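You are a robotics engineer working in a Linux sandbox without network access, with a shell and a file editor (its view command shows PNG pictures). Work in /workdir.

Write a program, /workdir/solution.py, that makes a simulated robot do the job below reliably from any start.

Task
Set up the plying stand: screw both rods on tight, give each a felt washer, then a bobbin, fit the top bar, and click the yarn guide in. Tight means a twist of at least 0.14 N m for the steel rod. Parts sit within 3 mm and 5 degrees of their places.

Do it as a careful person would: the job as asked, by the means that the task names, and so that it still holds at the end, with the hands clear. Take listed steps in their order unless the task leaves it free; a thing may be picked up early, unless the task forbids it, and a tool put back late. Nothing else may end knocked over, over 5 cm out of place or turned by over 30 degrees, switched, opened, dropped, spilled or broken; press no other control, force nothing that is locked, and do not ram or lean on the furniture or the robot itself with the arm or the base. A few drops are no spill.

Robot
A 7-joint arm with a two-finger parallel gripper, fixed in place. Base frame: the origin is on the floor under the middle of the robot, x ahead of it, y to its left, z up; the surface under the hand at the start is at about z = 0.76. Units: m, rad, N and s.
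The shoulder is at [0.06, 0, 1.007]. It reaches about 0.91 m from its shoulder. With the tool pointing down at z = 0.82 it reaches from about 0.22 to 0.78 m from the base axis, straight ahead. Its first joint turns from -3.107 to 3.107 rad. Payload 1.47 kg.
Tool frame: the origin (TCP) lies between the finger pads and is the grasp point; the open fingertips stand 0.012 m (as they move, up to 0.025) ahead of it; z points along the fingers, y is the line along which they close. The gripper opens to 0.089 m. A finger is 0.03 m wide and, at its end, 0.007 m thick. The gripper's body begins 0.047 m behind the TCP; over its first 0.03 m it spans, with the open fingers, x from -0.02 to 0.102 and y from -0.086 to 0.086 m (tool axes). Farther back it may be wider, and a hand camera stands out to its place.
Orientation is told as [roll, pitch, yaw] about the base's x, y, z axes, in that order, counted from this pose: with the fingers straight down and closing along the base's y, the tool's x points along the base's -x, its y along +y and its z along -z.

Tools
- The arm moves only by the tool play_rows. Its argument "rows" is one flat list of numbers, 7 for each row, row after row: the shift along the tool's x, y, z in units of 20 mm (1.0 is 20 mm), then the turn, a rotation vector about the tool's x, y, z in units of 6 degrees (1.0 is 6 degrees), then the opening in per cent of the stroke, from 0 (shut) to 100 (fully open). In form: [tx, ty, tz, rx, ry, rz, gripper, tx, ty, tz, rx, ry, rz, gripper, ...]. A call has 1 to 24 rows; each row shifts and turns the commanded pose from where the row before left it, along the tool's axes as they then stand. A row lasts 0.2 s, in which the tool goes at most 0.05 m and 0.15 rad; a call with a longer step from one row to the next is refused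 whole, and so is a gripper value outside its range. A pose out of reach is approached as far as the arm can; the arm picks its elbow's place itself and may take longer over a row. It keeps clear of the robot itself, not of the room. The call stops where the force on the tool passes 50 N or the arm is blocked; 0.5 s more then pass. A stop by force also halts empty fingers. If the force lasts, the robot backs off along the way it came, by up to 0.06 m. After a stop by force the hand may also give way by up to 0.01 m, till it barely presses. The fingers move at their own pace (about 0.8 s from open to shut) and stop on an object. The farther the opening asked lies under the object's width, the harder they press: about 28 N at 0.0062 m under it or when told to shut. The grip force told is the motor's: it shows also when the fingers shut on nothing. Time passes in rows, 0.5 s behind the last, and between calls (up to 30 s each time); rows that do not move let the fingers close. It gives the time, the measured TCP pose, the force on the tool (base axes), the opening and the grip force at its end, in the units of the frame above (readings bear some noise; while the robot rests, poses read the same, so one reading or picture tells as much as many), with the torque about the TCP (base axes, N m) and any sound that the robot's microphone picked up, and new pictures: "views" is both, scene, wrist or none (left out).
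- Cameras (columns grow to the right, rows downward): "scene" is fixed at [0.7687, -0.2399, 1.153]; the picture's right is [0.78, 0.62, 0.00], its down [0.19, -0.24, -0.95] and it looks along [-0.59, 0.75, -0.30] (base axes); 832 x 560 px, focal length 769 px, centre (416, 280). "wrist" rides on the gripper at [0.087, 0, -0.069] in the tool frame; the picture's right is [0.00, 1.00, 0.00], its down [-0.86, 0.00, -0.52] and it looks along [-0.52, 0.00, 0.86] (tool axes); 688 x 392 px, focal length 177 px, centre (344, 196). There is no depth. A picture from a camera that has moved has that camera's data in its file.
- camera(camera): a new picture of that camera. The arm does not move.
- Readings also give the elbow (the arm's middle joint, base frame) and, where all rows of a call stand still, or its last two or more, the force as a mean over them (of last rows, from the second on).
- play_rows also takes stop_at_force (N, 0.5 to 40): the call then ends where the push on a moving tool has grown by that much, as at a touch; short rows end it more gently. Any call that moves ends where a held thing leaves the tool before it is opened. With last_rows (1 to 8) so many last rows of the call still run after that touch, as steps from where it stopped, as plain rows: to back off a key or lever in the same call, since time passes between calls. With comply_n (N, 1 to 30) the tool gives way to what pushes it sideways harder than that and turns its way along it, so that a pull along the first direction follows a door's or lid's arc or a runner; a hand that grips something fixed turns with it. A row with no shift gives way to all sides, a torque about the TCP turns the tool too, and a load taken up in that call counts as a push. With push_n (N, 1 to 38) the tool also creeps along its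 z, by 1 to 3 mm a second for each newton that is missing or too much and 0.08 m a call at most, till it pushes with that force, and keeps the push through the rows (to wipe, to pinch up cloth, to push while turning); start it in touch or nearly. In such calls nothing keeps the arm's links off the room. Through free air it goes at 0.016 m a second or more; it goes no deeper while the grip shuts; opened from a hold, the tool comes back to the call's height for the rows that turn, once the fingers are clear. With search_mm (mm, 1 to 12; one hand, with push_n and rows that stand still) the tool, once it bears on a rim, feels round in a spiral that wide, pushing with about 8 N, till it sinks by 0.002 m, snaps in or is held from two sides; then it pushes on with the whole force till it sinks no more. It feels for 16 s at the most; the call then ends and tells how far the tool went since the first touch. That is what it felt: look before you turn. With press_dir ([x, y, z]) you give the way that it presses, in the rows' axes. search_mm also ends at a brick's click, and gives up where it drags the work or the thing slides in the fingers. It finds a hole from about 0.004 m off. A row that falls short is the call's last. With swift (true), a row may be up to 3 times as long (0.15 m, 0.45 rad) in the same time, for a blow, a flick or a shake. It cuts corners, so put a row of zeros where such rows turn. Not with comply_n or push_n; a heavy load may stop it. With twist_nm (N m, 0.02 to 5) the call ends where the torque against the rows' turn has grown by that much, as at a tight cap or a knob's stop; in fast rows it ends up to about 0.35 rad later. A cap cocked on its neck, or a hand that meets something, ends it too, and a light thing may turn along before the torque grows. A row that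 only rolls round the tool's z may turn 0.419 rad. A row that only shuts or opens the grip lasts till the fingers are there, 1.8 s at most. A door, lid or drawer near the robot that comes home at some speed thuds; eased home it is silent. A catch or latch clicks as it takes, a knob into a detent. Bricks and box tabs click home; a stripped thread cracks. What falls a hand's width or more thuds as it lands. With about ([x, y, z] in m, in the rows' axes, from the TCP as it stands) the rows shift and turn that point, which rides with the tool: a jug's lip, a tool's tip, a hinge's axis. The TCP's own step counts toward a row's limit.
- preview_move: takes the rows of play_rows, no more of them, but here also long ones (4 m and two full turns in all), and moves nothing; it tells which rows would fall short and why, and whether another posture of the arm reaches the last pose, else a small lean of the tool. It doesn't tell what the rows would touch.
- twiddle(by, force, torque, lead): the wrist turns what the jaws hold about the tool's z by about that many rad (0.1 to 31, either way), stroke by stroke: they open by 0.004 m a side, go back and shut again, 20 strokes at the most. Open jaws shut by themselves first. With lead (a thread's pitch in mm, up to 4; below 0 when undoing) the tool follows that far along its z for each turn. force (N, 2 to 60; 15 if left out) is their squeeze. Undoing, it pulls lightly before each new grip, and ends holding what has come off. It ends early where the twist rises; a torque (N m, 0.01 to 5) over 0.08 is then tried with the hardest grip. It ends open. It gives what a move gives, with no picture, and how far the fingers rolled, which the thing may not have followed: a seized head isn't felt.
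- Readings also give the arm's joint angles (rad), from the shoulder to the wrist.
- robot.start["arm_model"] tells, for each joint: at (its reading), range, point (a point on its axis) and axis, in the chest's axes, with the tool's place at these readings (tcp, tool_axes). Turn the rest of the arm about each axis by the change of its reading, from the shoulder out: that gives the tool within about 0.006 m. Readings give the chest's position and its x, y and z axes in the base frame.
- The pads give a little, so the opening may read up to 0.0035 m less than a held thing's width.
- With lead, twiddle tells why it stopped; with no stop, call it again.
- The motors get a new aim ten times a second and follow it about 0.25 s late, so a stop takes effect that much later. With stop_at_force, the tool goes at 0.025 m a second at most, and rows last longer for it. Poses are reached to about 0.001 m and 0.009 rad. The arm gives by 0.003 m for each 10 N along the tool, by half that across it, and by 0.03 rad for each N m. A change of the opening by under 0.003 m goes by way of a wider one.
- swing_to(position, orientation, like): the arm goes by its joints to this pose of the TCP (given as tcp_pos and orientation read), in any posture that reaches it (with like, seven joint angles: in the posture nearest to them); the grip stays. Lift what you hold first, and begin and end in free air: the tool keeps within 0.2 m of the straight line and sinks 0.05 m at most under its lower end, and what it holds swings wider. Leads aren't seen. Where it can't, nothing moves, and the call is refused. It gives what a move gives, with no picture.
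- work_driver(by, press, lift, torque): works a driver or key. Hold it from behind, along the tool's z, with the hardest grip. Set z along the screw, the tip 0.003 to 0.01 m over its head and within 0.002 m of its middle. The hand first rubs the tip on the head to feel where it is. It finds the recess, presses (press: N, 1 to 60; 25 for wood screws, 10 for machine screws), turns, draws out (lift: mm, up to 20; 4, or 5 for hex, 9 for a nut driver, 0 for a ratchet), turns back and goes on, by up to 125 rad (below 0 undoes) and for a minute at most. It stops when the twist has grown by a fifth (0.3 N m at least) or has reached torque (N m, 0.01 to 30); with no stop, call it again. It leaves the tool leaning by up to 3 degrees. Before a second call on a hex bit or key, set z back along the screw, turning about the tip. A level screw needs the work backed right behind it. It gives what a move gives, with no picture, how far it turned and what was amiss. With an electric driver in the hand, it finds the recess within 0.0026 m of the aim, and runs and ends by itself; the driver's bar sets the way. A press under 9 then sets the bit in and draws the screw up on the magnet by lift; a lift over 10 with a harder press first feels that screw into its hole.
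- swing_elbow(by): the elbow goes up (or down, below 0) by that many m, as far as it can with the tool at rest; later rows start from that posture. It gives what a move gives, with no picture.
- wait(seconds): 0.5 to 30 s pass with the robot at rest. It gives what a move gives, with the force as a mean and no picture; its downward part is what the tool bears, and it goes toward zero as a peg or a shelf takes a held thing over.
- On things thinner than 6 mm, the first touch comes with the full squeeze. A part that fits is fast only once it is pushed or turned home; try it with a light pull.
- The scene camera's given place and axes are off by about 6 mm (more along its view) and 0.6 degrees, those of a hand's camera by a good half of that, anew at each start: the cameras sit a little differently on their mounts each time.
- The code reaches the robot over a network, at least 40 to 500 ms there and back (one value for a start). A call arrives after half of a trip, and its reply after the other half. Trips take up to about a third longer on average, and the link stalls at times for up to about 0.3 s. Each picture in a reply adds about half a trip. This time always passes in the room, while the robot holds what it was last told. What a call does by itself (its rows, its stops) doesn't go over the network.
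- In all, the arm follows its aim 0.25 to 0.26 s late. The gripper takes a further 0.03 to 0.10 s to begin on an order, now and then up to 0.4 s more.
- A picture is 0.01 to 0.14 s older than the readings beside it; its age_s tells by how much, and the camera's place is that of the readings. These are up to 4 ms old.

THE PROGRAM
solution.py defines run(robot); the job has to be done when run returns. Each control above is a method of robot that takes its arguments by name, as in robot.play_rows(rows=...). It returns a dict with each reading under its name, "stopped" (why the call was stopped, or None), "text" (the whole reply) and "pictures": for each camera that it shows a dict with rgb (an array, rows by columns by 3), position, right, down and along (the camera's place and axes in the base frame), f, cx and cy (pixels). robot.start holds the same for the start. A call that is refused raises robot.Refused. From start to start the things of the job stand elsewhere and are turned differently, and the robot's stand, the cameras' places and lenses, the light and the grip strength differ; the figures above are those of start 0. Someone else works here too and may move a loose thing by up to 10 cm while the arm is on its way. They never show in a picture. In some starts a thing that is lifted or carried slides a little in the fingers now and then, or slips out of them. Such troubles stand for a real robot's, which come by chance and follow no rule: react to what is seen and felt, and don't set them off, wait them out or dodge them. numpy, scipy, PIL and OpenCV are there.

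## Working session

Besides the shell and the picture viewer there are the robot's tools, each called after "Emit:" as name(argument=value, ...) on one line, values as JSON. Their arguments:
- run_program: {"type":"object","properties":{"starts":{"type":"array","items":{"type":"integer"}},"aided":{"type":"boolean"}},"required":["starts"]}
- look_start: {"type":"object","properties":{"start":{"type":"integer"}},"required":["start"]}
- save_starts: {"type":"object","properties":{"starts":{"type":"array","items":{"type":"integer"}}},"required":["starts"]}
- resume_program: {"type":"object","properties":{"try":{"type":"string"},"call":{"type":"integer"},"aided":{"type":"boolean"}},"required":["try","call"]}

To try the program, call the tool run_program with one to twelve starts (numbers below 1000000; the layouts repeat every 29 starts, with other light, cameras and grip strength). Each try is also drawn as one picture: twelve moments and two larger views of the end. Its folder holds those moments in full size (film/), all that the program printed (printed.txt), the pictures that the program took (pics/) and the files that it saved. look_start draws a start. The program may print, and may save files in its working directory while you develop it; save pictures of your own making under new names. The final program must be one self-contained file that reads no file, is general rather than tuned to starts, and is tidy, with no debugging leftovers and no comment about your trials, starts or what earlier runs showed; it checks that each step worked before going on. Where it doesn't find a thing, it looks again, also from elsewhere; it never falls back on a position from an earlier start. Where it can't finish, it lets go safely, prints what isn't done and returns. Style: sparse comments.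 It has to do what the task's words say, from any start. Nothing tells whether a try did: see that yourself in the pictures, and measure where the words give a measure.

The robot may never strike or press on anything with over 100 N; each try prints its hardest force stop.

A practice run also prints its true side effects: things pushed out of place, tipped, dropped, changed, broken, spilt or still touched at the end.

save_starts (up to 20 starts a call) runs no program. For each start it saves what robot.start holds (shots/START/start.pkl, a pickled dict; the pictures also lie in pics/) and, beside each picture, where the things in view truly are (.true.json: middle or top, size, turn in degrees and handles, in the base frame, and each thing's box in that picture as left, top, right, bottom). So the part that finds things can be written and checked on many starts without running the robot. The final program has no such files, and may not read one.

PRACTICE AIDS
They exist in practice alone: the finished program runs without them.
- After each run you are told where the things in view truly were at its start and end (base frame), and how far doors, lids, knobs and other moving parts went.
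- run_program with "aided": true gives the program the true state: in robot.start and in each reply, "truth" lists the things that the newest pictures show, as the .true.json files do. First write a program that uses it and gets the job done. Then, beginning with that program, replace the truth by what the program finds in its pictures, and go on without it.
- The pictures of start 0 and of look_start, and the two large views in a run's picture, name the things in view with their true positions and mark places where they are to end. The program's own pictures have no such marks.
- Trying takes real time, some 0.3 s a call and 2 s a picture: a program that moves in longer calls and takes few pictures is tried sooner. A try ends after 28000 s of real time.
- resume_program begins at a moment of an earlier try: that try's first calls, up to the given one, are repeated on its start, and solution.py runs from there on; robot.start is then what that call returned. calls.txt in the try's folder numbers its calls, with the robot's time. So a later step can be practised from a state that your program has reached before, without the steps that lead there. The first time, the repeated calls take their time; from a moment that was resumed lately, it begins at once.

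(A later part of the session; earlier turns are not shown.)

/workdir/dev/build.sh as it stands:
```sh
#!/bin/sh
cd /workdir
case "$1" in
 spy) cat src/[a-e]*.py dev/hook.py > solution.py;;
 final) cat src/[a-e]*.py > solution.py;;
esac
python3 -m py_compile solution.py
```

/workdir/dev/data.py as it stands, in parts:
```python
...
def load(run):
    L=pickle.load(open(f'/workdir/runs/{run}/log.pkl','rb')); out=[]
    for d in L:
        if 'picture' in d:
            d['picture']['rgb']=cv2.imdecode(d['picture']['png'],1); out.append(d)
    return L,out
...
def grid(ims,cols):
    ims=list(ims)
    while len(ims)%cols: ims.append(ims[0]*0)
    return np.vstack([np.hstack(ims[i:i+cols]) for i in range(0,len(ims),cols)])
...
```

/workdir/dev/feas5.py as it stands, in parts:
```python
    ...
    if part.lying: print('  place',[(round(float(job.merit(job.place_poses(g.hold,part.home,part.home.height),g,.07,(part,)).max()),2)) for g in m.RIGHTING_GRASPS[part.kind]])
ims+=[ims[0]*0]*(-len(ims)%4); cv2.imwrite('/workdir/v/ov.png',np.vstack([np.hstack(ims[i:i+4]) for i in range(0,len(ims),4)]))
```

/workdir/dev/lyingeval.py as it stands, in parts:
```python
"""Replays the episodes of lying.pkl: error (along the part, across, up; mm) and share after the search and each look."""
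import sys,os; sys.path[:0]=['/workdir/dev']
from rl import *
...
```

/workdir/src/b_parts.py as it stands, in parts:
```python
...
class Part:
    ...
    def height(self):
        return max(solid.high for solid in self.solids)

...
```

Emit:
run_program(starts=[0,1,2,4,5,7,8,9], aided=true)

```text
start 0: the program ran to its end; ended at 239 s after 107 calls; force stops 0; side effects: none; picture: runs/031_start0/film.png
truly, at the start (base frame, m): plying stand base middle [0.309, 0.428, 0.779], turned 140.0 degrees; felt washer middle [0.522, 0.374, 0.789], turned -62.0 degrees; plying bobbin middle [0.373, 0.239, 0.81], turned -178.0 degrees; felt washer middle [0.554, 0.313, 0.789], turned -62.0 degrees; plying bobbin middle [0.486, 0.592, 0.81], turned -112.0 degrees; top bar middle [0.225, 0.605, 0.767], turned -135.0 degrees; steel rod middle [0.577, 0.398, 0.856], turned -62.0 degrees; steel rod middle [0.605, 0.345, 0.856], turned -62.0 degrees; yarn guide middle [0.485, 0.315, 0.81], turned -62.0 degrees; parts board middle [0.538, 0.343, 0.775], turned -62.0 degrees
truly, at the end (base frame, m): plying stand base middle [0.307, 0.427, 0.779], turned 141.0 degrees; felt washer middle [0.522, 0.374, 0.789], turned -62.0 degrees; plying bobbin middle [0.373, 0.239, 0.81], turned -178.0 degrees; felt washer middle [0.554, 0.313, 0.789], turned -62.0 degrees; plying bobbin middle [0.486, 0.592, 0.81], turned -112.0 degrees; top bar middle [0.225, 0.605, 0.767], turned -135.0 degrees; steel rod middle [0.258, 0.445, 0.874], turned -180.0 degrees; steel rod middle [0.336, 0.383, 0.874], turned -128.0 degrees; yarn guide middle [0.485, 0.315, 0.81], turned -62.0 degrees; parts board middle [0.538, 0.343, 0.775], turned -62.0 degrees; ball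 winder crank middle [0.728, 0.347, 0.823], turned to 0.0 degrees (shut 0.0, open 360.0)
truly, parts that move: ball winder crank turns from 0 (shut) to 360 (open) degrees: 0 at the start, 0 to 0 on the way, 0 at the end; ball winder chuck turns from 0 (shut) to 360 (open) degrees: 0 at the start, 0 to 0 on the way, 0 at the end; ball winder guide arm turns from 0 (shut) to 75 (open) degrees: 0 at the start, 0 to 0 on the way, 0 at the end
a rod the rod has slipped
a rod done
a rod the rod has slipped
a rod done

start 1: the program ran to its end; ended at 453 s after 226 calls; force stops 0; side effects: none; picture: runs/031_start1/film.png
truly, at the start (base frame, m): plying stand base middle [0.352, 0.305, 0.779], turned 126.0 degrees; felt washer middle [0.519, 0.227, 0.789], turned -50.0 degrees; plying bobbin middle [0.483, 0.403, 0.81], turned -9.0 degrees; felt washer middle [0.564, 0.174, 0.789], turned -50.0 degrees; plying bobbin middle [0.27, 0.464, 0.81], turned -12.0 degrees; top bar middle [0.367, 0.572, 0.767], turned 125.0 degrees; steel rod middle [0.568, 0.262, 0.856], turned -50.0 degrees; steel rod middle [0.607, 0.217, 0.856], turned -50.0 degrees; yarn guide middle [0.496, 0.162, 0.81], turned -50.0 degrees; parts board middle [0.542, 0.2, 0.775], turned -50.0 degrees; ball winder crank middle [0.693, 0.311, 0.823], turned to 0.0 degrees (shut 0.0, open 360.0)
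truly, at the end (base frame, m): plying stand base middle [0.351, 0.305, 0.779], turned 127.0 degrees; felt washer middle [0.519, 0.227, 0.789], turned -49.0 degrees; plying bobbin middle [0.483, 0.403, 0.81], turned -9.0 degrees; felt washer middle [0.564, 0.174, 0.789], turned -49.0 degrees; plying bobbin middle [0.27, 0.464, 0.81], turned -12.0 degrees; top bar middle [0.367, 0.572, 0.767], turned 125.0 degrees; steel rod middle [0.368, 0.255, 0.874], turned -144.0 degrees; steel rod middle [0.308, 0.335, 0.874], turned -122.0 degrees; yarn guide middle [0.496, 0.162, 0.81], turned -49.0 degrees; parts board middle [0.541, 0.201, 0.775], turned -49.0 degrees; ball winder crank middle [0.693, 0.311, 0.823], turned to 0.0 degrees (shut 0.0, open 360.0)
truly, parts that move: ball winder crank turns from 0 (shut) to 360 (open) degrees: 0 at the start, 0 to 0 on the way, 0 at the end; ball winder chuck turns from 0 (shut) to 360 (open) degrees: 0 at the start, 0 to 0 on the way, 0 at the end; ball winder guide arm turns from 0 (shut) to 75 (open) degrees: 0 at the start, 0 to 0 on the way, 0 at the end
a rod the rod has slipped
found lying  [0.533 0.351 0.769]
LAY OUT
a rod the rod has slipped
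found lying askew [0.656 0.23  0.772]
LAY OUT
a rod done
a rod the rod has slipped
a rod done

start 2: the program ran to its end; ended at 233 s after 104 calls; force stops 0; side effects: none; picture: runs/031_start2/film.png
truly, at the start (base frame, m): plying stand base middle [0.335, 0.431, 0.779], turned -32.0 degrees; felt washer middle [0.457, 0.31, 0.789], turned -50.0 degrees; plying bobbin middle [0.361, 0.656, 0.81], turned 22.0 degrees; felt washer middle [0.502, 0.258, 0.789], turned -50.0 degrees; plying bobbin middle [0.412, 0.574, 0.81], turned 135.0 degrees; top bar middle [0.159, 0.582, 0.767], turned 103.0 degrees; steel rod middle [0.506, 0.346, 0.856], turned -50.0 degrees; steel rod middle [0.545, 0.3, 0.856], turned -50.0 degrees; yarn guide middle [0.433, 0.245, 0.81], turned -50.0 degrees; parts board middle [0.479, 0.284, 0.775], turned -50.0 degrees
truly, at the end (base frame, m): plying stand base middle [0.335, 0.433, 0.779], turned -33.0 degrees; felt washer middle [0.456, 0.309, 0.789], turned -51.0 degrees; plying bobbin middle [0.361, 0.656, 0.81], turned 22.0 degrees; felt washer middle [0.499, 0.256, 0.789], turned -50.0 degrees; plying bobbin middle [0.412, 0.574, 0.81], turned 135.0 degrees; top bar middle [0.159, 0.582, 0.767], turned 103.0 degrees; steel rod middle [0.386, 0.419, 0.874], turned 92.0 degrees; steel rod middle [0.302, 0.473, 0.874], turned 82.0 degrees; yarn guide middle [0.431, 0.245, 0.81], turned -51.0 degrees; parts board middle [0.477, 0.283, 0.775], turned -51.0 degrees; ball winder crank middle [0.657, 0.417, 0.823], turned to 0.0 degrees (shut 0.0, open 360.0)
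truly, parts that move: ball winder crank turns from 0 (shut) to 360 (open) degrees: 0 at the start, 0 to 0 on the way, 0 at the end; ball winder chuck turns from 0 (shut) to 360 (open) degrees: 0 at the start, 0 to 0 on the way, 0 at the end; ball winder guide arm turns from 0 (shut) to 75 (open) degrees: 0 at the start, 0 to 0 on the way, 0 at the end
a rod the rod has slipped
found   [0.429 0.396 0.867]
a rod done
a rod the rod has slipped
a rod done

start 4: the program ran to its end; ended at 444 s after 197 calls; force stops 0; side effects: ball winder crank was changed; picture: runs/031_start4/film.png
truly, at the start (base frame, m): plying stand base middle [0.435, 0.301, 0.779], turned 175.0 degrees; felt washer middle [0.597, 0.218, 0.789], turned -44.0 degrees; plying bobbin middle [0.334, 0.429, 0.81], turned 137.0 degrees; felt washer middle [0.647, 0.171, 0.789], turned -44.0 degrees; plying bobbin middle [0.469, 0.534, 0.81], turned -127.0 degrees; top bar middle [0.233, 0.589, 0.767], turned -149.0 degrees; steel rod middle [0.642, 0.259, 0.856], turned -44.0 degrees; steel rod middle [0.685, 0.217, 0.856], turned -44.0 degrees; yarn guide middle [0.58, 0.151, 0.81], turned -44.0 degrees; ball winder core middle [0.509, 0.679, 0.807], turned -45.0 degrees
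truly, at the end (base frame, m): plying stand base middle [0.435, 0.301, 0.779], turned 175.0 degrees; felt washer middle [0.597, 0.218, 0.789], turned -44.0 degrees; plying bobbin middle [0.334, 0.429, 0.81], turned 137.0 degrees; felt washer middle [0.647, 0.171, 0.789], turned -44.0 degrees; plying bobbin middle [0.469, 0.534, 0.81], turned -127.0 degrees; top bar middle [0.233, 0.589, 0.767], turned -149.0 degrees; steel rod middle [0.729, 0.273, 0.783], turned -86.0 degrees; steel rod middle [0.383, 0.289, 0.874], turned 151.0 degrees; yarn guide middle [0.58, 0.151, 0.81], turned -44.0 degrees; parts board middle [0.622, 0.195, 0.775], turned -44.0 degrees; ball winder crank middle [0.754, 0.33, 0.823], turned to 35.2 degrees (shut 0.0, open 360.0)
truly, parts that move: ball winder crank turns from 0 (shut) to 360 (open) degrees: 0 at the start, -1.1 to 35.2 on the way, 35.2 at the end; ball winder chuck turns from 0 (shut) to 360 (open) degrees: 0 at the start, -4.5 to 140.9 on the way, 140.9 at the end; ball winder guide arm turns from 0 (shut) to 75 (open) degrees: 0 at the start, 0 to 0 on the way, 0 at the end
a rod the rod has slipped
found lying askew [0.729 0.27  0.776]
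LAY OUT
a rod the hand met something near the rod
found lying askew [0.729 0.272 0.785]
LAY OUT
a rod the hand met something near the rod
found lying askew [0.729 0.272 0.786]
LAY OUT
a rod the hand met something near the rod
found lying askew [0.729 0.272 0.785]
LAY OUT
a rod the hand met something near the rod
found lying askew [0.729 0.272 0.785]
LAY OUT
a rod the hand met something near the rod
found lying askew [0.729 0.272 0.785]
LAY OUT
a rod the hand met something near the rod
found lying askew [0.729 0.272 0.785]
LAY OUT
a rod the hand met something near the rod
found lying askew [0.729 0.272 0.785]
LAY OUT
a rod the hand met something near the rod
a rod the rod has slipped
found   [0.451 0.287 0.867]
a rod done

start 5: the program ran to its end; ended at 292 s after 152 calls; force stops 0; side effects: none; picture: runs/031_start5/film.png
truly, at the start (base frame, m): plying stand base middle [0.427, 0.444, 0.779], turned 121.0 degrees; felt washer middle [0.471, 0.276, 0.789], turned -47.0 degrees; plying bobbin middle [0.187, 0.69, 0.81], turned 6.0 degrees; felt washer middle [0.518, 0.225, 0.789], turned -47.0 degrees; plying bobbin middle [0.297, 0.574, 0.81], turned -78.0 degrees; top bar middle [0.259, 0.416, 0.767], turned 112.0 degrees; steel rod middle [0.518, 0.313, 0.856], turned -47.0 degrees; steel rod middle [0.559, 0.269, 0.856], turned -47.0 degrees; yarn guide middle [0.451, 0.209, 0.81], turned -47.0 degrees
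truly, at the end (base frame, m): plying stand base middle [0.427, 0.443, 0.779], turned 121.0 degrees; felt washer middle [0.47, 0.277, 0.789], turned -47.0 degrees; plying bobbin middle [0.187, 0.69, 0.81], turned 6.0 degrees; felt washer middle [0.517, 0.227, 0.789], turned -47.0 degrees; plying bobbin middle [0.297, 0.574, 0.81], turned -78.0 degrees; top bar middle [0.259, 0.416, 0.767], turned 112.0 degrees; steel rod middle [0.387, 0.478, 0.874], turned 60.0 degrees; steel rod middle [0.438, 0.392, 0.874], turned -107.0 degrees; yarn guide middle [0.45, 0.211, 0.81], turned -47.0 degrees; parts board middle [0.494, 0.252, 0.775], turned -46.0 degrees
truly, parts that move: ball winder crank turns from 0 (shut) to 360 (open) degrees: 0 at the start, 0 to 0 on the way, 0 at the end; ball winder chuck turns from 0 (shut) to 360 (open) degrees: 0 at the start, 0 to 0 on the way, 0 at the end; ball winder guide arm turns from 0 (shut) to 75 (open) degrees: 0 at the start, 0 to 0 on the way, 0 at the end
a rod the rod has slipped
a rod done
a rod the rod has slipped
found lying askew [0.545 0.358 0.767]
LAY OUT
a rod the hand met something near the rod
found lying askew [0.543 0.327 0.785]
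a rod done

start 7: the program ran to its end; ended at 209 s after 103 calls; force stops 0; side effects: none; picture: runs/031_start7/film.png
truly, at the start (base frame, m): plying stand base middle [0.405, 0.324, 0.779], turned 142.0 degrees; felt washer middle [0.551, 0.179, 0.789], turned -39.0 degrees; plying bobbin middle [0.252, 0.409, 0.81], turned 14.0 degrees; felt washer middle [0.605, 0.136, 0.789], turned -39.0 degrees; plying bobbin middle [0.289, 0.577, 0.81], turned -7.0 degrees; top bar middle [0.447, 0.519, 0.767], turned 168.0 degrees; steel rod middle [0.592, 0.223, 0.856], turned -39.0 degrees; steel rod middle [0.639, 0.186, 0.856], turned -39.0 degrees; yarn guide middle [0.541, 0.111, 0.81], turned -39.0 degrees; parts board middle [0.578, 0.158, 0.775], turned -39.0 degrees; ball winder crank middle [0.728, 0.276, 0.823], turned to 0.0 degrees (shut 0.0, open 360.0); ball winder chuck middle [0.783, 0.433, 0.811], turned to 0.0 degrees (shut 0.0, open 360.0); ball winder core middle [0.474, 0.644, 0.807], turned -45.0 degrees; ball winder core middle [0.573, 0.63, 0.807], turned -45.0 degrees
truly, at the end (base frame, m): plying stand base middle [0.405, 0.324, 0.779], turned 142.0 degrees; felt washer middle [0.551, 0.179, 0.789], turned -39.0 degrees; plying bobbin middle [0.252, 0.409, 0.81], turned 14.0 degrees; felt washer middle [0.605, 0.136, 0.789], turned -39.0 degrees; plying bobbin middle [0.289, 0.577, 0.81], turned -7.0 degrees; top bar middle [0.447, 0.519, 0.767], turned 168.0 degrees; steel rod middle [0.356, 0.342, 0.874], turned -115.0 degrees; steel rod middle [0.435, 0.281, 0.874], turned -121.0 degrees; yarn guide middle [0.541, 0.11, 0.81], turned -39.0 degrees; parts board middle [0.578, 0.157, 0.775], turned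 -39.0 degrees; ball winder crank middle [0.728, 0.276, 0.823], turned to 0.0 degrees (shut 0.0, open 360.0)
truly, parts that move: ball winder crank turns from 0 (shut) to 360 (open) degrees: 0 at the start, 0 to 0 on the way, 0 at the end; ball winder chuck turns from 0 (shut) to 360 (open) degrees: 0 at the start, 0 to 0 on the way, 0 at the end; ball winder guide arm turns from 0 (shut) to 75 (open) degrees: 0 at the start, 0 to 0 on the way, 0 at the end
a rod the rod has slipped
a rod done
a rod the rod has slipped
a rod done

start 8: the program ran to its end; ended at 296 s after 140 calls; force stops 0; side effects: none; picture: runs/031_start8/film.png
truly, at the start (base frame, m): plying stand base middle [0.349, 0.378, 0.779], turned -42.0 degrees; felt washer middle [0.48, 0.259, 0.789], turned -64.0 degrees; plying bobbin middle [0.243, 0.326, 0.81], turned 36.0 degrees; felt washer middle [0.51, 0.197, 0.789], turned -64.0 degrees; plying bobbin middle [0.402, 0.533, 0.81], turned -26.0 degrees; top bar middle [0.102, 0.548, 0.767], turned -166.0 degrees; steel rod middle [0.536, 0.282, 0.856], turned -64.0 degrees; steel rod middle [0.562, 0.228, 0.856], turned -64.0 degrees; yarn guide middle [0.441, 0.202, 0.81], turned -64.0 degrees
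truly, at the end (base frame, m): plying stand base middle [0.349, 0.378, 0.779], turned -42.0 degrees; felt washer middle [0.48, 0.259, 0.789], turned -64.0 degrees; plying bobbin middle [0.243, 0.326, 0.81], turned 36.0 degrees; felt washer middle [0.51, 0.197, 0.789], turned -64.0 degrees; plying bobbin middle [0.402, 0.533, 0.81], turned -26.0 degrees; top bar middle [0.102, 0.548, 0.767], turned -166.0 degrees; steel rod middle [0.397, 0.356, 0.874], turned 173.0 degrees; steel rod middle [0.322, 0.423, 0.874], turned -24.0 degrees; yarn guide middle [0.441, 0.202, 0.81], turned -64.0 degrees; parts board middle [0.495, 0.228, 0.775], turned -64.0 degrees; ball winder crank middle [0.657, 0.347, 0.823], turned to 0.0 degrees (shut 0.0, open 360.0)
truly, parts that move: ball winder crank turns from 0 (shut) to 360 (open) degrees: 0 at the start, 0 to 0 on the way, 0 at the end; ball winder chuck turns from 0 (shut) to 360 (open) degrees: 0 at the start, 0 to 0 on the way, 0 at the end; ball winder guide arm turns from 0 (shut) to 75 (open) degrees: 0 at the start, 0 to 0 on the way, 0 at the end
a rod the rod has slipped
found lying askew [0.482 0.454 0.764]
a rod done
a rod the rod has slipped
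found   [0.414 0.349 0.867]
a rod done

start 9: the program ran to its end; ended at 353 s after 155 calls; force stops 0; side effects: none; picture: runs/031_start9/film.png
truly, at the start (base frame, m): plying stand base middle [0.389, 0.458, 0.779], turned 28.0 degrees; felt washer middle [0.504, 0.204, 0.789], turned -51.0 degrees; plying bobbin middle [0.204, 0.393, 0.81], turned 92.0 degrees; felt washer middle [0.548, 0.151, 0.789], turned -51.0 degrees; plying bobbin middle [0.319, 0.281, 0.81], turned 7.0 degrees; top bar middle [0.131, 0.545, 0.767], turned -42.0 degrees; steel rod middle [0.553, 0.239, 0.856], turned -51.0 degrees; steel rod middle [0.591, 0.192, 0.856], turned -51.0 degrees; yarn guide middle [0.479, 0.14, 0.81], turned -51.0 degrees; parts board middle [0.526, 0.178, 0.775], turned -51.0 degrees; ball winder crank middle [0.693, 0.311, 0.823], turned to 0.0 degrees (shut 0.0, open 360.0); ball winder core middle [0.438, 0.679, 0.807], turned -45.0 degrees; ball winder core middle [0.537, 0.665, 0.807], turned -45.0 degrees
truly, at the end (base frame, m): plying stand base middle [0.389, 0.458, 0.779], turned 28.0 degrees; felt washer middle [0.644, 0.235, 0.763], turned -67.0 degrees; plying bobbin middle [0.204, 0.393, 0.81], turned 92.0 degrees; felt washer middle [0.547, 0.151, 0.789], turned -51.0 degrees; plying bobbin middle [0.319, 0.281, 0.81], turned 7.0 degrees; top bar middle [0.131, 0.545, 0.767], turned -42.0 degrees; steel rod middle [0.425, 0.495, 0.874], turned 140.0 degrees; steel rod middle [0.337, 0.448, 0.874], turned 141.0 degrees; yarn guide middle [0.479, 0.139, 0.81], turned -51.0 degrees; parts board middle [0.525, 0.177, 0.775], turned -51.0 degrees; ball winder crank middle [0.693, 0.311, 0.823], turned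 to 0.0 degrees (shut 0.0, open 360.0)
truly, parts that move: ball winder crank turns from 0 (shut) to 360 (open) degrees: 0 at the start, 0 to 0 on the way, 0 at the end; ball winder chuck turns from 0 (shut) to 360 (open) degrees: 0 at the start, 0 to 0 on the way, 0 at the end; ball winder guide arm turns from 0 (shut) to 75 (open) degrees: 0 at the start, 0 to 0 on the way, 0 at the end
a rod the rod has slipped
found lying askew [0.523 0.271 0.767]
LAY OUT
a rod done
a rod the rod has slipped
found   [0.487 0.338 0.838]
a rod done
```

```bash
cd /workdir; dev/build.sh final; awk 'length>120' solution.py; python3 -m pyflakes solution.py 2>&1 | head; cp -r src old/src_032; grep -n "#" solution.py; wc -l solution.py
```

```text
python3.13: No module named pyflakes
54:# A pose is [x, y, z, heading, roll, tilt] of the TCP. The heading points to the camera's
55:# side of the hand, and a positive tilt leans the hand back to that side.
475:# Mixes of red, green and blue that fall off from the inside of a thing to its outside.
690:            # Each solid may also look a little swollen or shifted in one picture.
955:            # How far a rod has slid hardly shows from above; that is left to touch.
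1028:# Ways across: how far out they may run, and by what angle they step aside at the ends.
1030:# Rounds of viewpoints: degrees aside of the work's bearing, distance out, degrees of turn.
1634 solution.py
```

Emit:
run_program(starts=[212,213,214,215,216,217,218,219,220,221,222,223])

```text
start 212: the program ran to its end; ended at 874 s after 623 calls; force stops 0; side effects: none; picture: runs/032_start212/film.png
truly, at the start (base frame, m): plying stand base middle [0.389, 0.458, 0.779], turned 28.0 degrees; felt washer middle [0.504, 0.204, 0.789], turned -51.0 degrees; plying bobbin middle [0.204, 0.393, 0.81], turned 92.0 degrees; felt washer middle [0.548, 0.151, 0.789], turned -51.0 degrees; plying bobbin middle [0.319, 0.281, 0.81], turned 7.0 degrees; top bar middle [0.131, 0.545, 0.767], turned -42.0 degrees; steel rod middle [0.553, 0.239, 0.856], turned -51.0 degrees; steel rod middle [0.591, 0.192, 0.856], turned -51.0 degrees; yarn guide middle [0.479, 0.14, 0.81], turned -51.0 degrees
truly, at the end (base frame, m): plying stand base middle [0.387, 0.457, 0.779], turned 29.0 degrees; plying bobbin middle [0.336, 0.447, 0.861], turned -105.0 degrees; plying bobbin middle [0.424, 0.494, 0.861], turned 69.0 degrees; top bar middle [0.38, 0.47, 0.931], turned 29.0 degrees; steel rod middle [0.424, 0.495, 0.867], turned 179.0 degrees; steel rod middle [0.336, 0.447, 0.867], turned -168.0 degrees; yarn guide middle [0.405, 0.425, 0.821], turned -139.0 degrees; parts board middle [0.526, 0.178, 0.775], turned -51.0 degrees; ball winder crank middle [0.693, 0.311, 0.823], turned to 0.0 degrees (shut 0.0, open 360.0)
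truly, parts that move: ball winder crank turns from 0 (shut) to 360 (open) degrees: 0 at the start, 0 to 0 on the way, 0 at the end; ball winder chuck turns from 0 (shut) to 360 (open) degrees: 0 at the start, 0 to 0 on the way, 0 at the end; ball winder guide arm turns from 0 (shut) to 75 (open) degrees: 0 at the start, 0 to 0 on the way, 0 at the end
The plying stand is set up.

start 213: the program ran to its end; ended at 616 s after 360 calls; force stops 0; side effects: none; picture: runs/032_start213/film.png
truly, at the start (base frame, m): plying stand base middle [0.484, 0.455, 0.779], turned -118.0 degrees; felt washer middle [0.603, 0.38, 0.789], turned -51.0 degrees; plying bobbin middle [0.211, 0.611, 0.81], turned 163.0 degrees; felt washer middle [0.646, 0.326, 0.789], turned -51.0 degrees; plying bobbin middle [0.33, 0.521, 0.81], turned 42.0 degrees; top bar middle [0.289, 0.663, 0.767], turned 124.0 degrees; steel rod middle [0.652, 0.414, 0.856], turned -51.0 degrees; steel rod middle [0.69, 0.367, 0.856], turned -51.0 degrees; yarn guide middle [0.578, 0.315, 0.81], turned -51.0 degrees; parts board middle [0.624, 0.353, 0.775], turned -51.0 degrees; ball winder crank middle [0.763, 0.382, 0.823], turned to 0.0 degrees (shut 0.0, open 360.0)
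truly, at the end (base frame, m): plying stand base middle [0.485, 0.455, 0.779], turned -118.0 degrees; felt washer middle [0.522, 0.491, 0.808], turned 92.0 degrees; plying bobbin middle [0.475, 0.404, 0.861], turned -139.0 degrees; felt washer middle [0.475, 0.402, 0.808], turned -85.0 degrees; plying bobbin middle [0.522, 0.491, 0.861], turned -78.0 degrees; top bar middle [0.498, 0.447, 0.931], turned 62.0 degrees; steel rod middle [0.523, 0.491, 0.867], turned 86.0 degrees; steel rod middle [0.475, 0.403, 0.867], turned 97.0 degrees; yarn guide middle [0.453, 0.472, 0.821], turned 62.0 degrees; parts board middle [0.624, 0.353, 0.775], turned -51.0 degrees
truly, parts that move: ball winder crank turns from 0 (shut) to 360 (open) degrees: 0 at the start, 0 to 0 on the way, 0 at the end; ball winder chuck turns from 0 (shut) to 360 (open) degrees: 0 at the start, 0 to 0 on the way, 0 at the end; ball winder guide arm turns from 0 (shut) to 75 (open) degrees: 0 at the start, 0 to 0 on the way, 0 at the end
The plying stand is set up.

start 214: the program ran to its end; ended at 746 s after 352 calls; force stops 0; side effects: none; picture: runs/032_start214/film.png
truly, at the start (base frame, m): plying stand base middle [0.55, 0.472, 0.779], turned -44.0 degrees; felt washer middle [0.677, 0.305, 0.789], turned -43.0 degrees; plying bobbin middle [0.37, 0.514, 0.81], turned 127.0 degrees; felt washer middle [0.727, 0.258, 0.789], turned -43.0 degrees; plying bobbin middle [0.416, 0.605, 0.81], turned 105.0 degrees; top bar middle [0.425, 0.359, 0.767], turned -162.0 degrees; steel rod middle [0.721, 0.346, 0.856], turned -43.0 degrees; steel rod middle [0.765, 0.305, 0.856], turned -43.0 degrees; yarn guide middle [0.661, 0.238, 0.81], turned -43.0 degrees
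truly, at the end (base frame, m): plying stand base middle [0.55, 0.472, 0.779], turned -44.0 degrees; felt washer middle [0.598, 0.449, 0.808], turned 51.0 degrees; plying bobbin middle [0.463, 0.585, 0.789], turned 137.0 degrees; felt washer middle [0.525, 0.517, 0.808], turned 1.0 degrees; plying bobbin middle [0.416, 0.607, 0.81], turned 106.0 degrees; top bar middle [0.425, 0.359, 0.767], turned -162.0 degrees; steel rod middle [0.597, 0.449, 0.867], turned 65.0 degrees; steel rod middle [0.525, 0.518, 0.867], turned 49.0 degrees; yarn guide middle [0.661, 0.238, 0.81], turned -43.0 degrees; parts board middle [0.702, 0.282, 0.775], turned -43.0 degrees
truly, parts that move: ball winder crank turns from 0 (shut) to 360 (open) degrees: 0 at the start, 0 to 0 on the way, 0 at the end; ball winder chuck turns from 0 (shut) to 360 (open) degrees: 0 at the start, 0 to 0 on the way, 0 at the end; ball winder guide arm turns from 0 (shut) to 75 (open) degrees: 0 at the start, 0 to 0 on the way, 0 at the end
Trouble with a bobbin: the bobbin has slipped.
Trouble with a bobbin: the bobbin has slipped.
Trouble with a bobbin: no way to take the bobbin to its place.
Trouble with a bobbin: no way to take the bobbin to its place.
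Trouble with a bobbin: no way to take the bobbin to its place.
Trouble with a bobbin: no way to take the bobbin to its place.
Trouble with a bobbin: no way to take the bobbin to its place.
Trouble with a bobbin: no way to take the bobbin to its place.
Trouble with a bobbin: no way to take the bobbin to its place.
Not done: a bobbin, a bobbin, the top bar, the yarn guide

start 215: the program ran to its end; ended at 875 s after 509 calls; force stops 0; side effects: none; picture: runs/032_start215/film.png
truly, at the start (base frame, m): plying stand base middle [0.489, 0.41, 0.779], turned 39.0 degrees; felt washer middle [0.58, 0.309, 0.789], turned -46.0 degrees; plying bobbin middle [0.364, 0.523, 0.81], turned -37.0 degrees; felt washer middle [0.628, 0.259, 0.789], turned -46.0 degrees; plying bobbin middle [0.283, 0.636, 0.81], turned 72.0 degrees; top bar middle [0.199, 0.557, 0.767], turned 165.0 degrees; steel rod middle [0.627, 0.347, 0.856], turned -46.0 degrees; steel rod middle [0.668, 0.304, 0.856], turned -46.0 degrees; yarn guide middle [0.561, 0.242, 0.81], turned -46.0 degrees; parts board middle [0.604, 0.284, 0.775], turned -46.0 degrees
truly, at the end (base frame, m): plying stand base middle [0.488, 0.41, 0.779], turned 39.0 degrees; felt washer middle [0.517, 0.455, 0.808], turned -14.0 degrees; plying bobbin middle [0.517, 0.453, 0.861], turned 9.0 degrees; felt washer middle [0.439, 0.391, 0.808], turned 74.0 degrees; plying bobbin middle [0.439, 0.39, 0.861], turned -48.0 degrees; top bar middle [0.478, 0.422, 0.931], turned 39.0 degrees; steel rod middle [0.517, 0.454, 0.867], turned 163.0 degrees; steel rod middle [0.44, 0.39, 0.867], turned 106.0 degrees; yarn guide middle [0.511, 0.382, 0.821], turned -140.0 degrees; parts board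 middle [0.604, 0.284, 0.775], turned -46.0 degrees
truly, parts that move: ball winder crank turns from 0 (shut) to 360 (open) degrees: 0 at the start, 0 to 0 on the way, 0 at the end; ball winder chuck turns from 0 (shut) to 360 (open) degrees: 0 at the start, 0 to 0 on the way, 0 at the end; ball winder guide arm turns from 0 (shut) to 75 (open) degrees: 0 at the start, 0 to 0 on the way, 0 at the end
Trouble with a bobbin: the bobbin has slipped.
Trouble with a bobbin: the bobbin has slipped.
Trouble with a bobbin: the bobbin has slipped.
Trouble with a bobbin: the bobbin has slipped.
The plying stand is set up.

start 216: the program ran to its end; ended at 738 s after 426 calls; force stops 0; side effects: none; picture: runs/032_start216/film.png
truly, at the start (base frame, m): plying stand base middle [0.486, 0.448, 0.779], turned 42.0 degrees; felt washer middle [0.594, 0.352, 0.789], turned -75.0 degrees; plying bobbin middle [0.356, 0.548, 0.81], turned 126.0 degrees; felt washer middle [0.611, 0.285, 0.789], turned -75.0 degrees; plying bobbin middle [0.22, 0.628, 0.81], turned 46.0 degrees; top bar middle [0.513, 0.667, 0.767], turned -132.0 degrees; steel rod middle [0.653, 0.363, 0.856], turned -75.0 degrees; steel rod middle [0.668, 0.305, 0.856], turned -75.0 degrees; yarn guide middle [0.545, 0.303, 0.81], turned -75.0 degrees
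truly, at the end (base frame, m): plying stand base middle [0.485, 0.448, 0.779], turned 41.0 degrees; plying bobbin middle [0.437, 0.428, 0.861], turned 32.0 degrees; plying bobbin middle [0.513, 0.493, 0.861], turned 82.0 degrees; top bar middle [0.475, 0.461, 0.931], turned -138.0 degrees; steel rod middle [0.437, 0.427, 0.867], turned 86.0 degrees; steel rod middle [0.512, 0.493, 0.867], turned 23.0 degrees; yarn guide middle [0.509, 0.421, 0.821], turned -138.0 degrees; parts board middle [0.603, 0.319, 0.775], turned -75.0 degrees
truly, parts that move: ball winder crank turns from 0 (shut) to 360 (open) degrees: 0 at the start, 0 to 0 on the way, 0 at the end; ball winder chuck turns from 0 (shut) to 360 (open) degrees: 0 at the start, 0 to 0 on the way, 0 at the end; ball winder guide arm turns from 0 (shut) to 75 (open) degrees: 0 at the start, 0 to 0 on the way, 0 at the end
The plying stand is set up.

start 217: the program ran to its end; ended at 601 s after 346 calls; force stops 0; side effects: none; picture: runs/032_start217/film.png
truly, at the start (base frame, m): plying stand base middle [0.431, 0.299, 0.779], turned 52.0 degrees; felt washer middle [0.53, 0.208, 0.789], turned -28.0 degrees; plying bobbin middle [0.295, 0.356, 0.81], turned -39.0 degrees; felt washer middle [0.591, 0.176, 0.789], turned -28.0 degrees; plying bobbin middle [0.331, 0.509, 0.81], turned -25.0 degrees; top bar middle [0.182, 0.447, 0.767], turned 172.0 degrees; steel rod middle [0.562, 0.259, 0.856], turned -28.0 degrees; steel rod middle [0.615, 0.231, 0.856], turned -28.0 degrees; yarn guide middle [0.532, 0.139, 0.81], turned -28.0 degrees; parts board middle [0.561, 0.192, 0.775], turned -28.0 degrees; ball winder crank middle [0.728, 0.276, 0.823], turned to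 0.0 degrees (shut 0.0, open 360.0)
truly, at the end (base frame, m): plying stand base middle [0.429, 0.299, 0.779], turned 52.0 degrees; plying bobbin middle [0.386, 0.268, 0.861], turned -111.0 degrees; plying bobbin middle [0.447, 0.348, 0.861], turned -86.0 degrees; top bar middle [0.416, 0.309, 0.931], turned 52.0 degrees; steel rod middle [0.386, 0.269, 0.867], turned -154.0 degrees; steel rod middle [0.448, 0.348, 0.867], turned -150.0 degrees; yarn guide middle [0.458, 0.277, 0.821], turned -128.0 degrees; parts board middle [0.56, 0.192, 0.775], turned -28.0 degrees; ball winder crank middle [0.728, 0.276, 0.823], turned to 0.0 degrees (shut 0.0, open 360.0)
truly, parts that move: ball winder crank turns from 0 (shut) to 360 (open) degrees: 0 at the start, 0 to 0 on the way, 0 at the end; ball winder chuck turns from 0 (shut) to 360 (open) degrees: 0 at the start, 0 to 0 on the way, 0 at the end; ball winder guide arm turns from 0 (shut) to 75 (open) degrees: 0 at the start, 0 to 0 on the way, 0 at the end
Trouble with a bobbin: the bobbin has been moved.
The plying stand is set up.

start 218: the program ran to its end; ended at 739 s after 403 calls; force stops 0; side effects: none; picture: runs/032_start218/film.png
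truly, at the start (base frame, m): plying stand base middle [0.492, 0.474, 0.779], turned -47.0 degrees; felt washer middle [0.558, 0.304, 0.789], turned -63.0 degrees; plying bobbin middle [0.314, 0.565, 0.81], turned 14.0 degrees; felt washer middle [0.59, 0.243, 0.789], turned -63.0 degrees; plying bobbin middle [0.244, 0.659, 0.81], turned 44.0 degrees; top bar middle [0.391, 0.66, 0.767], turned 157.0 degrees; steel rod middle [0.613, 0.327, 0.856], turned -63.0 degrees; steel rod middle [0.641, 0.274, 0.856], turned -63.0 degrees; yarn guide middle [0.52, 0.246, 0.81], turned -63.0 degrees; parts board middle [0.574, 0.273, 0.775], turned -63.0 degrees
truly, at the end (base frame, m): plying stand base middle [0.492, 0.473, 0.779], turned -48.0 degrees; plying bobbin middle [0.538, 0.447, 0.861], turned -134.0 degrees; plying bobbin middle [0.469, 0.521, 0.861], turned 113.0 degrees; top bar middle [0.503, 0.484, 0.931], turned 132.0 degrees; steel rod middle [0.47, 0.521, 0.867], turned -139.0 degrees; steel rod middle [0.537, 0.447, 0.867], turned -153.0 degrees; yarn guide middle [0.465, 0.449, 0.821], turned -48.0 degrees; parts board middle [0.574, 0.273, 0.775], turned -63.0 degrees
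truly, parts that move: ball winder crank turns from 0 (shut) to 360 (open) degrees: 0 at the start, 0 to 0 on the way, 0 at the end; ball winder chuck turns from 0 (shut) to 360 (open) degrees: 0 at the start, 0 to 0 on the way, 0 at the end; ball winder guide arm turns from 0 (shut) to 75 (open) degrees: 0 at the start, 0 to 0 on the way, 0 at the end
Trouble with a bobbin: the bobbin has slipped.
Trouble with a bobbin: the bobbin has slipped.
The plying stand is set up.

start 219: the program ran to its end; ended at 643 s after 372 calls; force stops 0; side effects: none; picture: runs/032_start219/film.png
truly, at the start (base frame, m): plying stand base middle [0.498, 0.377, 0.779], turned -108.0 degrees; felt washer middle [0.611, 0.258, 0.789], turned -52.0 degrees; plying bobbin middle [0.192, 0.576, 0.81], turned -131.0 degrees; felt washer middle [0.653, 0.204, 0.789], turned -52.0 degrees; plying bobbin middle [0.375, 0.526, 0.81], turned 148.0 degrees; top bar middle [0.282, 0.358, 0.767], turned -44.0 degrees; steel rod middle [0.661, 0.291, 0.856], turned -52.0 degrees; steel rod middle [0.698, 0.244, 0.856], turned -52.0 degrees; yarn guide middle [0.584, 0.194, 0.81], turned -52.0 degrees
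truly, at the end (base frame, m): plying stand base middle [0.498, 0.377, 0.779], turned -108.0 degrees; felt washer middle [0.53, 0.419, 0.808], turned 80.0 degrees; plying bobbin middle [0.497, 0.324, 0.861], turned -2.0 degrees; felt washer middle [0.498, 0.325, 0.808], turned -107.0 degrees; plying bobbin middle [0.529, 0.419, 0.861], turned -80.0 degrees; top bar middle [0.514, 0.372, 0.931], turned -108.0 degrees; steel rod middle [0.529, 0.419, 0.867], turned 162.0 degrees; steel rod middle [0.498, 0.324, 0.867], turned 114.0 degrees; yarn guide middle [0.464, 0.388, 0.821], turned 90.0 degrees; parts board middle [0.632, 0.231, 0.775], turned -52.0 degrees
truly, parts that move: ball winder crank turns from 0 (shut) to 360 (open) degrees: 0 at the start, 0 to 0 on the way, 0 at the end; ball winder chuck turns from 0 (shut) to 360 (open) degrees: 0 at the start, 0 to 0 on the way, 0 at the end; ball winder guide arm turns from 0 (shut) to 75 (open) degrees: 0 at the start, 0 to 0 on the way, 0 at the end
Trouble with the top bar: the bar has slipped.
The plying stand is set up.

start 220: the program ran to its end; ended at 566 s after 306 calls; force stops 0; side effects: none; picture: runs/032_start220/film.png
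truly, at the start (base frame, m): plying stand base middle [0.425, 0.34, 0.779], turned 31.0 degrees; felt washer middle [0.632, 0.217, 0.789], turned -32.0 degrees; plying bobbin middle [0.266, 0.457, 0.81], turned -69.0 degrees; felt washer middle [0.691, 0.18, 0.789], turned -32.0 degrees; plying bobbin middle [0.616, 0.323, 0.81], turned 141.0 degrees; top bar middle [0.543, 0.511, 0.767], turned -51.0 degrees; steel rod middle [0.668, 0.265, 0.856], turned -32.0 degrees; steel rod middle [0.719, 0.233, 0.856], turned -32.0 degrees; yarn guide middle [0.63, 0.147, 0.81], turned -32.0 degrees
truly, at the end (base frame, m): plying stand base middle [0.425, 0.34, 0.779], turned 31.0 degrees; felt washer middle [0.46, 0.38, 0.808], turned -8.0 degrees; plying bobbin middle [0.266, 0.457, 0.81], turned -69.0 degrees; felt washer middle [0.373, 0.328, 0.808], turned 28.0 degrees; plying bobbin middle [0.745, 0.324, 0.795], turned 25.0 degrees; top bar middle [0.543, 0.511, 0.767], turned -51.0 degrees; steel rod middle [0.46, 0.379, 0.867], turned 177.0 degrees; steel rod middle [0.374, 0.328, 0.867], turned 141.0 degrees; yarn guide middle [0.63, 0.147, 0.81], turned -32.0 degrees; parts board middle [0.662, 0.198, 0.775], turned -32.0 degrees; ball winder crank middle [0.801, 0.274, 0.823], turned to -4.1 degrees (shut 0.0, open 360.0)
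truly, parts that move: ball winder crank turns from 0 (shut) to 360 (open) degrees: 0 at the start, -4.1 to 0 on the way, -4.1 at the end; ball winder chuck turns from 0 (shut) to 360 (open) degrees: 0 at the start, -16.4 to 0 on the way, -16.4 at the end
Trouble with a bobbin: the bobbin has slipped.
Trouble with a bobbin: no way to take the bobbin to its place.
Trouble with a bobbin: no way to take the bobbin to its place.
Trouble with a bobbin: no way to take the bobbin to its place.
Trouble with a bobbin: no way to take the bobbin to its place.
Trouble with a bobbin: no way to take the bobbin to its place.
Trouble with a bobbin: no way to take the bobbin to its place.
Trouble with a bobbin: no way to take the bobbin to its place.
Trouble with a bobbin: no way to take the bobbin to its place.
Not done: a bobbin, a bobbin, the top bar, the yarn guide

start 221: the program ran to its end; ended at 671 s after 381 calls; force stops 0; side effects: none; picture: runs/032_start221/film.png
truly, at the start (base frame, m): plying stand base middle [0.435, 0.502, 0.779], turned -102.0 degrees; felt washer middle [0.522, 0.379, 0.789], turned -43.0 degrees; plying bobbin middle [0.274, 0.556, 0.81], turned 30.0 degrees; felt washer middle [0.573, 0.332, 0.789], turned -43.0 degrees; plying bobbin middle [0.379, 0.695, 0.81], turned -170.0 degrees; top bar middle [0.18, 0.73, 0.767], turned -106.0 degrees; steel rod middle [0.566, 0.42, 0.856], turned -43.0 degrees; steel rod middle [0.61, 0.379, 0.856], turned -43.0 degrees; yarn guide middle [0.506, 0.312, 0.81], turned -43.0 degrees
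truly, at the end (base frame, m): plying stand base middle [0.435, 0.503, 0.779], turned -102.0 degrees; plying bobbin middle [0.461, 0.547, 0.861], turned -59.0 degrees; plying bobbin middle [0.439, 0.45, 0.861], turned -91.0 degrees; top bar middle [0.451, 0.499, 0.931], turned -102.0 degrees; steel rod middle [0.461, 0.548, 0.867], turned 134.0 degrees; steel rod middle [0.44, 0.45, 0.867], turned 84.0 degrees; yarn guide middle [0.4, 0.51, 0.821], turned 78.0 degrees; parts board middle [0.547, 0.355, 0.775], turned -43.0 degrees; ball winder crank middle [0.693, 0.453, 0.823], turned to 0.0 degrees (shut 0.0, open 360.0)
truly, parts that move: ball winder crank turns from 0 (shut) to 360 (open) degrees: 0 at the start, 0 to 0 on the way, 0 at the end; ball winder chuck turns from 0 (shut) to 360 (open) degrees: 0 at the start, 0 to 0 on the way, 0 at the end; ball winder guide arm turns from 0 (shut) to 75 (open) degrees: 0 at the start, 0 to 0 on the way, 0 at the end
Trouble with a bobbin: the bobbin has been moved.
Trouble with the yarn guide: the guide does not click.
The plying stand is set up.

start 222: the program ran to its end; ended at 694 s after 386 calls; force stops 0; side effects: none; picture: runs/032_start222/film.png
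truly, at the start (base frame, m): plying stand base middle [0.454, 0.497, 0.779], turned 105.0 degrees; felt washer middle [0.543, 0.257, 0.789], turned -53.0 degrees; plying bobbin middle [0.359, 0.318, 0.81], turned -2.0 degrees; felt washer middle [0.585, 0.202, 0.789], turned -53.0 degrees; plying bobbin middle [0.254, 0.42, 0.81], turned 81.0 degrees; top bar middle [0.313, 0.643, 0.767], turned -39.0 degrees; steel rod middle [0.594, 0.289, 0.856], turned -53.0 degrees; steel rod middle [0.63, 0.241, 0.856], turned -53.0 degrees; yarn guide middle [0.516, 0.194, 0.81], turned -53.0 degrees; parts board middle [0.564, 0.23, 0.775], turned -53.0 degrees
truly, at the end (base frame, m): plying stand base middle [0.453, 0.496, 0.779], turned 105.0 degrees; felt washer middle [0.425, 0.539, 0.808], turned -102.0 degrees; plying bobbin middle [0.425, 0.54, 0.861], turned 152.0 degrees; plying bobbin middle [0.45, 0.444, 0.861], turned 90.0 degrees; top bar middle [0.438, 0.491, 0.931], turned 105.0 degrees; steel rod middle [0.425, 0.54, 0.867], turned -141.0 degrees; steel rod middle [0.45, 0.444, 0.867], turned 153.0 degrees; yarn guide middle [0.488, 0.505, 0.821], turned -75.0 degrees; parts board middle [0.564, 0.229, 0.775], turned -54.0 degrees; ball winder crank middle [0.728, 0.347, 0.823], turned to 0.0 degrees (shut 0.0, open 360.0)
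truly, parts that move: ball winder crank turns from 0 (shut) to 360 (open) degrees: 0 at the start, 0 to 0 on the way, 0 at the end; ball winder chuck turns from 0 (shut) to 360 (open) degrees: 0 at the start, 0 to 0 on the way, 0 at the end; ball winder guide arm turns from 0 (shut) to 75 (open) degrees: 0 at the start, 0 to 0 on the way, 0 at the end
The plying stand is set up.

start 223: the program ran to its end; ended at 741 s after 357 calls; force stops 0; side effects: none; picture: runs/032_start223/film.png
truly, at the start (base frame, m): plying stand base middle [0.448, 0.438, 0.779], turned -68.0 degrees; felt washer middle [0.539, 0.229, 0.789], turned -40.0 degrees; plying bobbin middle [0.283, 0.37, 0.81], turned 51.0 degrees; felt washer middle [0.591, 0.184, 0.789], turned -40.0 degrees; plying bobbin middle [0.303, 0.609, 0.81], turned -100.0 degrees; top bar middle [0.24, 0.489, 0.767], turned 83.0 degrees; steel rod middle [0.581, 0.272, 0.856], turned -40.0 degrees; steel rod middle [0.627, 0.233, 0.856], turned -40.0 degrees; yarn guide middle [0.526, 0.161, 0.81], turned -40.0 degrees; parts board middle [0.565, 0.206, 0.775], turned -40.0 degrees; ball winder crank middle [0.728, 0.347, 0.823], turned to 0.0 degrees (shut 0.0, open 360.0)
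truly, at the end (base frame, m): plying stand base middle [0.447, 0.438, 0.779], turned -68.0 degrees; plying bobbin middle [0.443, 0.49, 0.861], turned 177.0 degrees; plying bobbin middle [0.481, 0.397, 0.861], turned 120.0 degrees; top bar middle [0.461, 0.443, 0.931], turned 112.0 degrees; steel rod middle [0.443, 0.49, 0.867], turned 165.0 degrees; steel rod middle [0.481, 0.397, 0.867], turned 154.0 degrees; yarn guide middle [0.414, 0.424, 0.821], turned 112.0 degrees; parts board middle [0.565, 0.206, 0.775], turned -40.0 degrees; ball winder crank middle [0.728, 0.347, 0.823], turned to 0.0 degrees (shut 0.0, open 360.0)
truly, parts that move: ball winder crank turns from 0 (shut) to 360 (open) degrees: 0 at the start, 0 to 0 on the way, 0 at the end; ball winder chuck turns from 0 (shut) to 360 (open) degrees: 0 at the start, 0 to 0 on the way, 0 at the end; ball winder guide arm turns from 0 (shut) to 75 (open) degrees: 0 at the start, 0 to 0 on the way, 0 at the end
Trouble with a bobbin: the bobbin has slipped.
The plying stand is set up.
```

```bash
cd /workdir; ls runs/032_start214 runs/032_start214/pics | head -20; sed -n 1,12p runs/032_start214/calls.txt | cut -c1-250; grep -n -i "left\|thud\|held" runs/032_start2*/calls.txt | cut -c1-220 | head -30
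```

```text
runs/032_start214:
calls.txt
film
film.png
pics
printed.txt
solution.py

runs/032_start214/pics:
000_scene.json
000_scene.png
000_wrist.json
000_wrist.png
002_wrist.json
002_wrist.png
004_wrist.json
004_wrist.png
007_wrist.json
007_wrist.png
011_wrist.json
1 1.8 s swing_to
2 1.9 s camera
3 4.3 s swing_to
4 4.4 s camera
5 6.8 s swing_to
6 6.9 s camera
7 25.9 s play_rows
8 26.7 s swing_to
9 26.8 s camera
10 28.2 s swing_to
11 32.0 s play_rows
12 32.1 s camera
```

View /workdir/runs/032_start214/film.png

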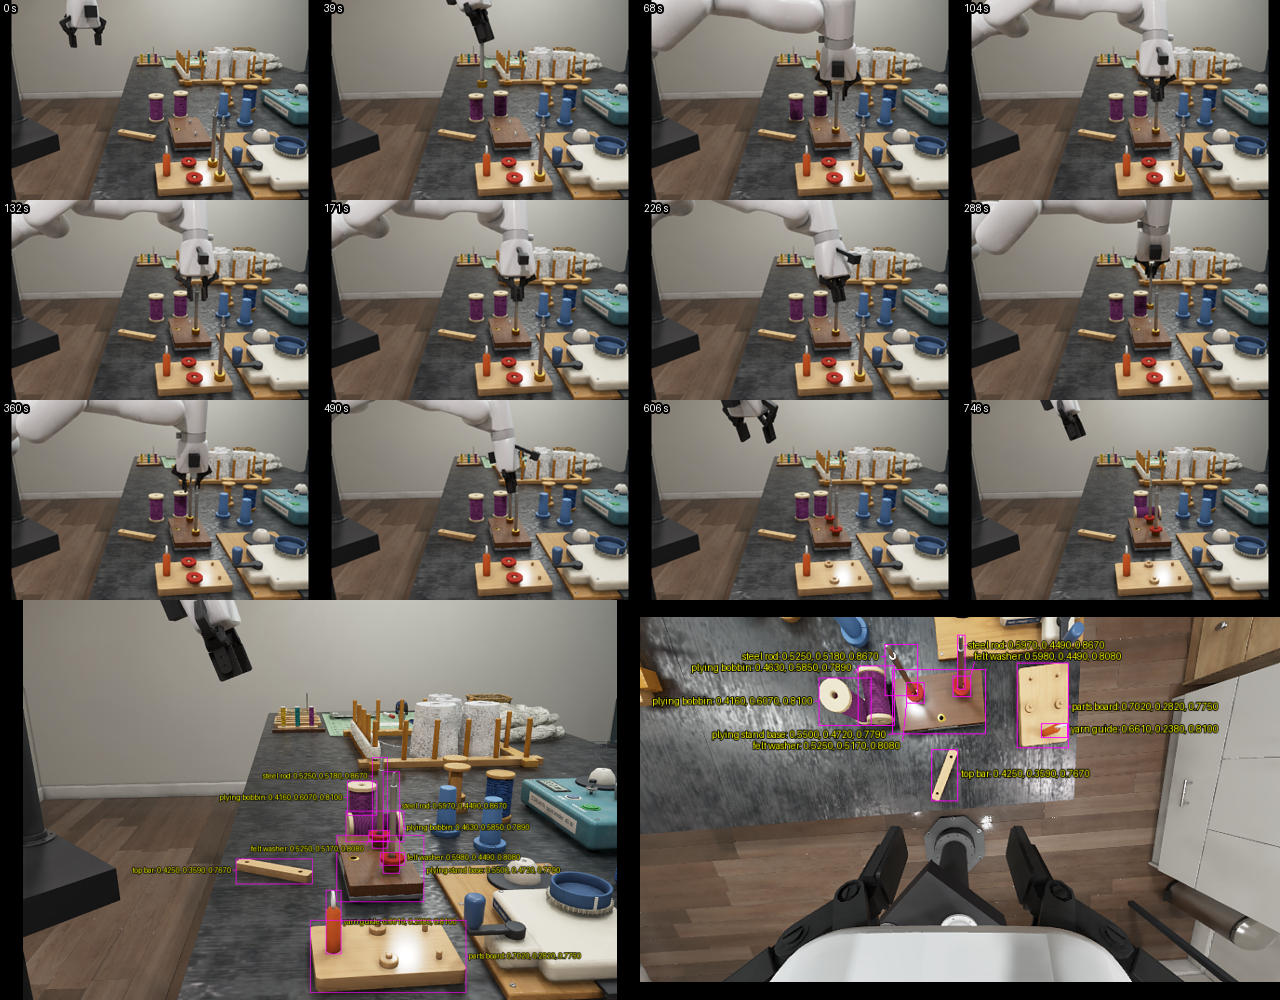

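```bash
cd /workdir; cat runs/032_start214/pics/011_wrist.json | head -c 600; echo; python3 - <<'E'
import json,glob
for r,a in ((214,575),(215,520),(218,500),(220,400),(223,520)):
    T={int(l.split()[0]):(float(l.split()[1]),l.split()[3]) for l in open(f'/workdir/runs/032_start{r}/calls.txt')}
    fs=sorted(glob.glob(f'/workdir/runs/032_start{r}/pics/*_wrist.json')); print(r,len(fs),len(T),[f.split('/')[-1][:3] for f in fs][-45:])
E
```

```text
{"position": [0.7805, 0.3697, 1.0826], "right": [0.3829, -0.9238, 0.003], "down": [-0.907, -0.3753, 0.1907], "along": [-0.1751, -0.0757, -0.9816], "f": 177.2, "cx": 344.0, "cy": 196.0, "age_s": 0.032}
214 59 352 ['164', '168', '250', '253', '272', '275', '279', '284', '289', '293', '297', '300', '303', '309', '313', '317', '321', '324', '334', '336', '338', '341', '344', '349', '353', '355', '357', '359', '362', '364', '366', '368', '370', '372', '374', '376', '378', '381', '383', '385', '387', '389', '391', '393', '395']
215 96 509 ['372', '376', '382', '384', '386', '390', '393', '397', '401', '403', '405', '411', '414', '417', '428', '431', '435', '439', '441', '443', '449', '452', '456', '462', '466', '471', '475', '479', '486', '489', '493', '499', '504', '510', '515', '518', '521', '526', '530', '535', '540', '543', '546', '551', '555']
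218 64 403 ['247', '250', '255', '259', '264', '269', '272', '277', '282', '286', '290', '297', '300', '303', '308', '313', '320', '325', '329', '333', '338', '340', '342', '347', '350', '354', '360', '365', '373', '376', '379', '386', '390', '396', '400', '404', '409', '414', '418', '423', '427', '430', '434', '440', '444']
220 57 306 ['137', '140', '148', '153', '208', '211', '235', '238', '241', '247', '251', '255', '259', '263', '267', '273', '277', '282', '287', '290', '293', '298', '300', '302', '305', '307', '309', '311', '313', '315', '317', '319', '322', '324', '326', '328', '330', '332', '334', '337', '339', '341', '343', '345', '347']
223 59 357 ['139', '143', '196', '199', '230', '233', '237', '242', '246', '251', '255', '258', '262', '268', '272', '277', '283', '286', '289', '294', '297', '299', '302', '306', '309', '314', '318', '324', '328', '331', '334', '340', '344', '350', '356', '359', '363', '368', '372', '377', '382', '385', '388', '393', '397']
```

```bash
cd /workdir; cat > dev/strip.py <<'E'
"""strip.py run a b: the wrist pictures a..b of a run, cropped, with the camera height."""
import sys,glob,json,cv2,numpy as np
sys.path[:0]=['/workdir/dev']; from data import grid
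ims=[]
for spec in sys.argv[1:]:
    run,a,b=spec.split(':')
    for f in sorted(glob.glob(f'/workdir/runs/{run}/pics/*_wrist.png')):
        n=int(f.split('/')[-1][:3])
        if int(a)<=n<=int(b):
            j=json.load(open(f[:-3]+'json')); im=cv2.imread(f)[60:310,219:469].copy(); cv2.putText(im,'%s %d z%.3f'%(run[-3:],n,j['position'][2]),(3,14),0,.5,(0,255,255),1); ims.append(im)
cv2.imwrite('/workdir/v/ov.png',grid(ims,6))
E
python3 dev/strip.py 032_start215:368:466
```

```text
(no output)
```

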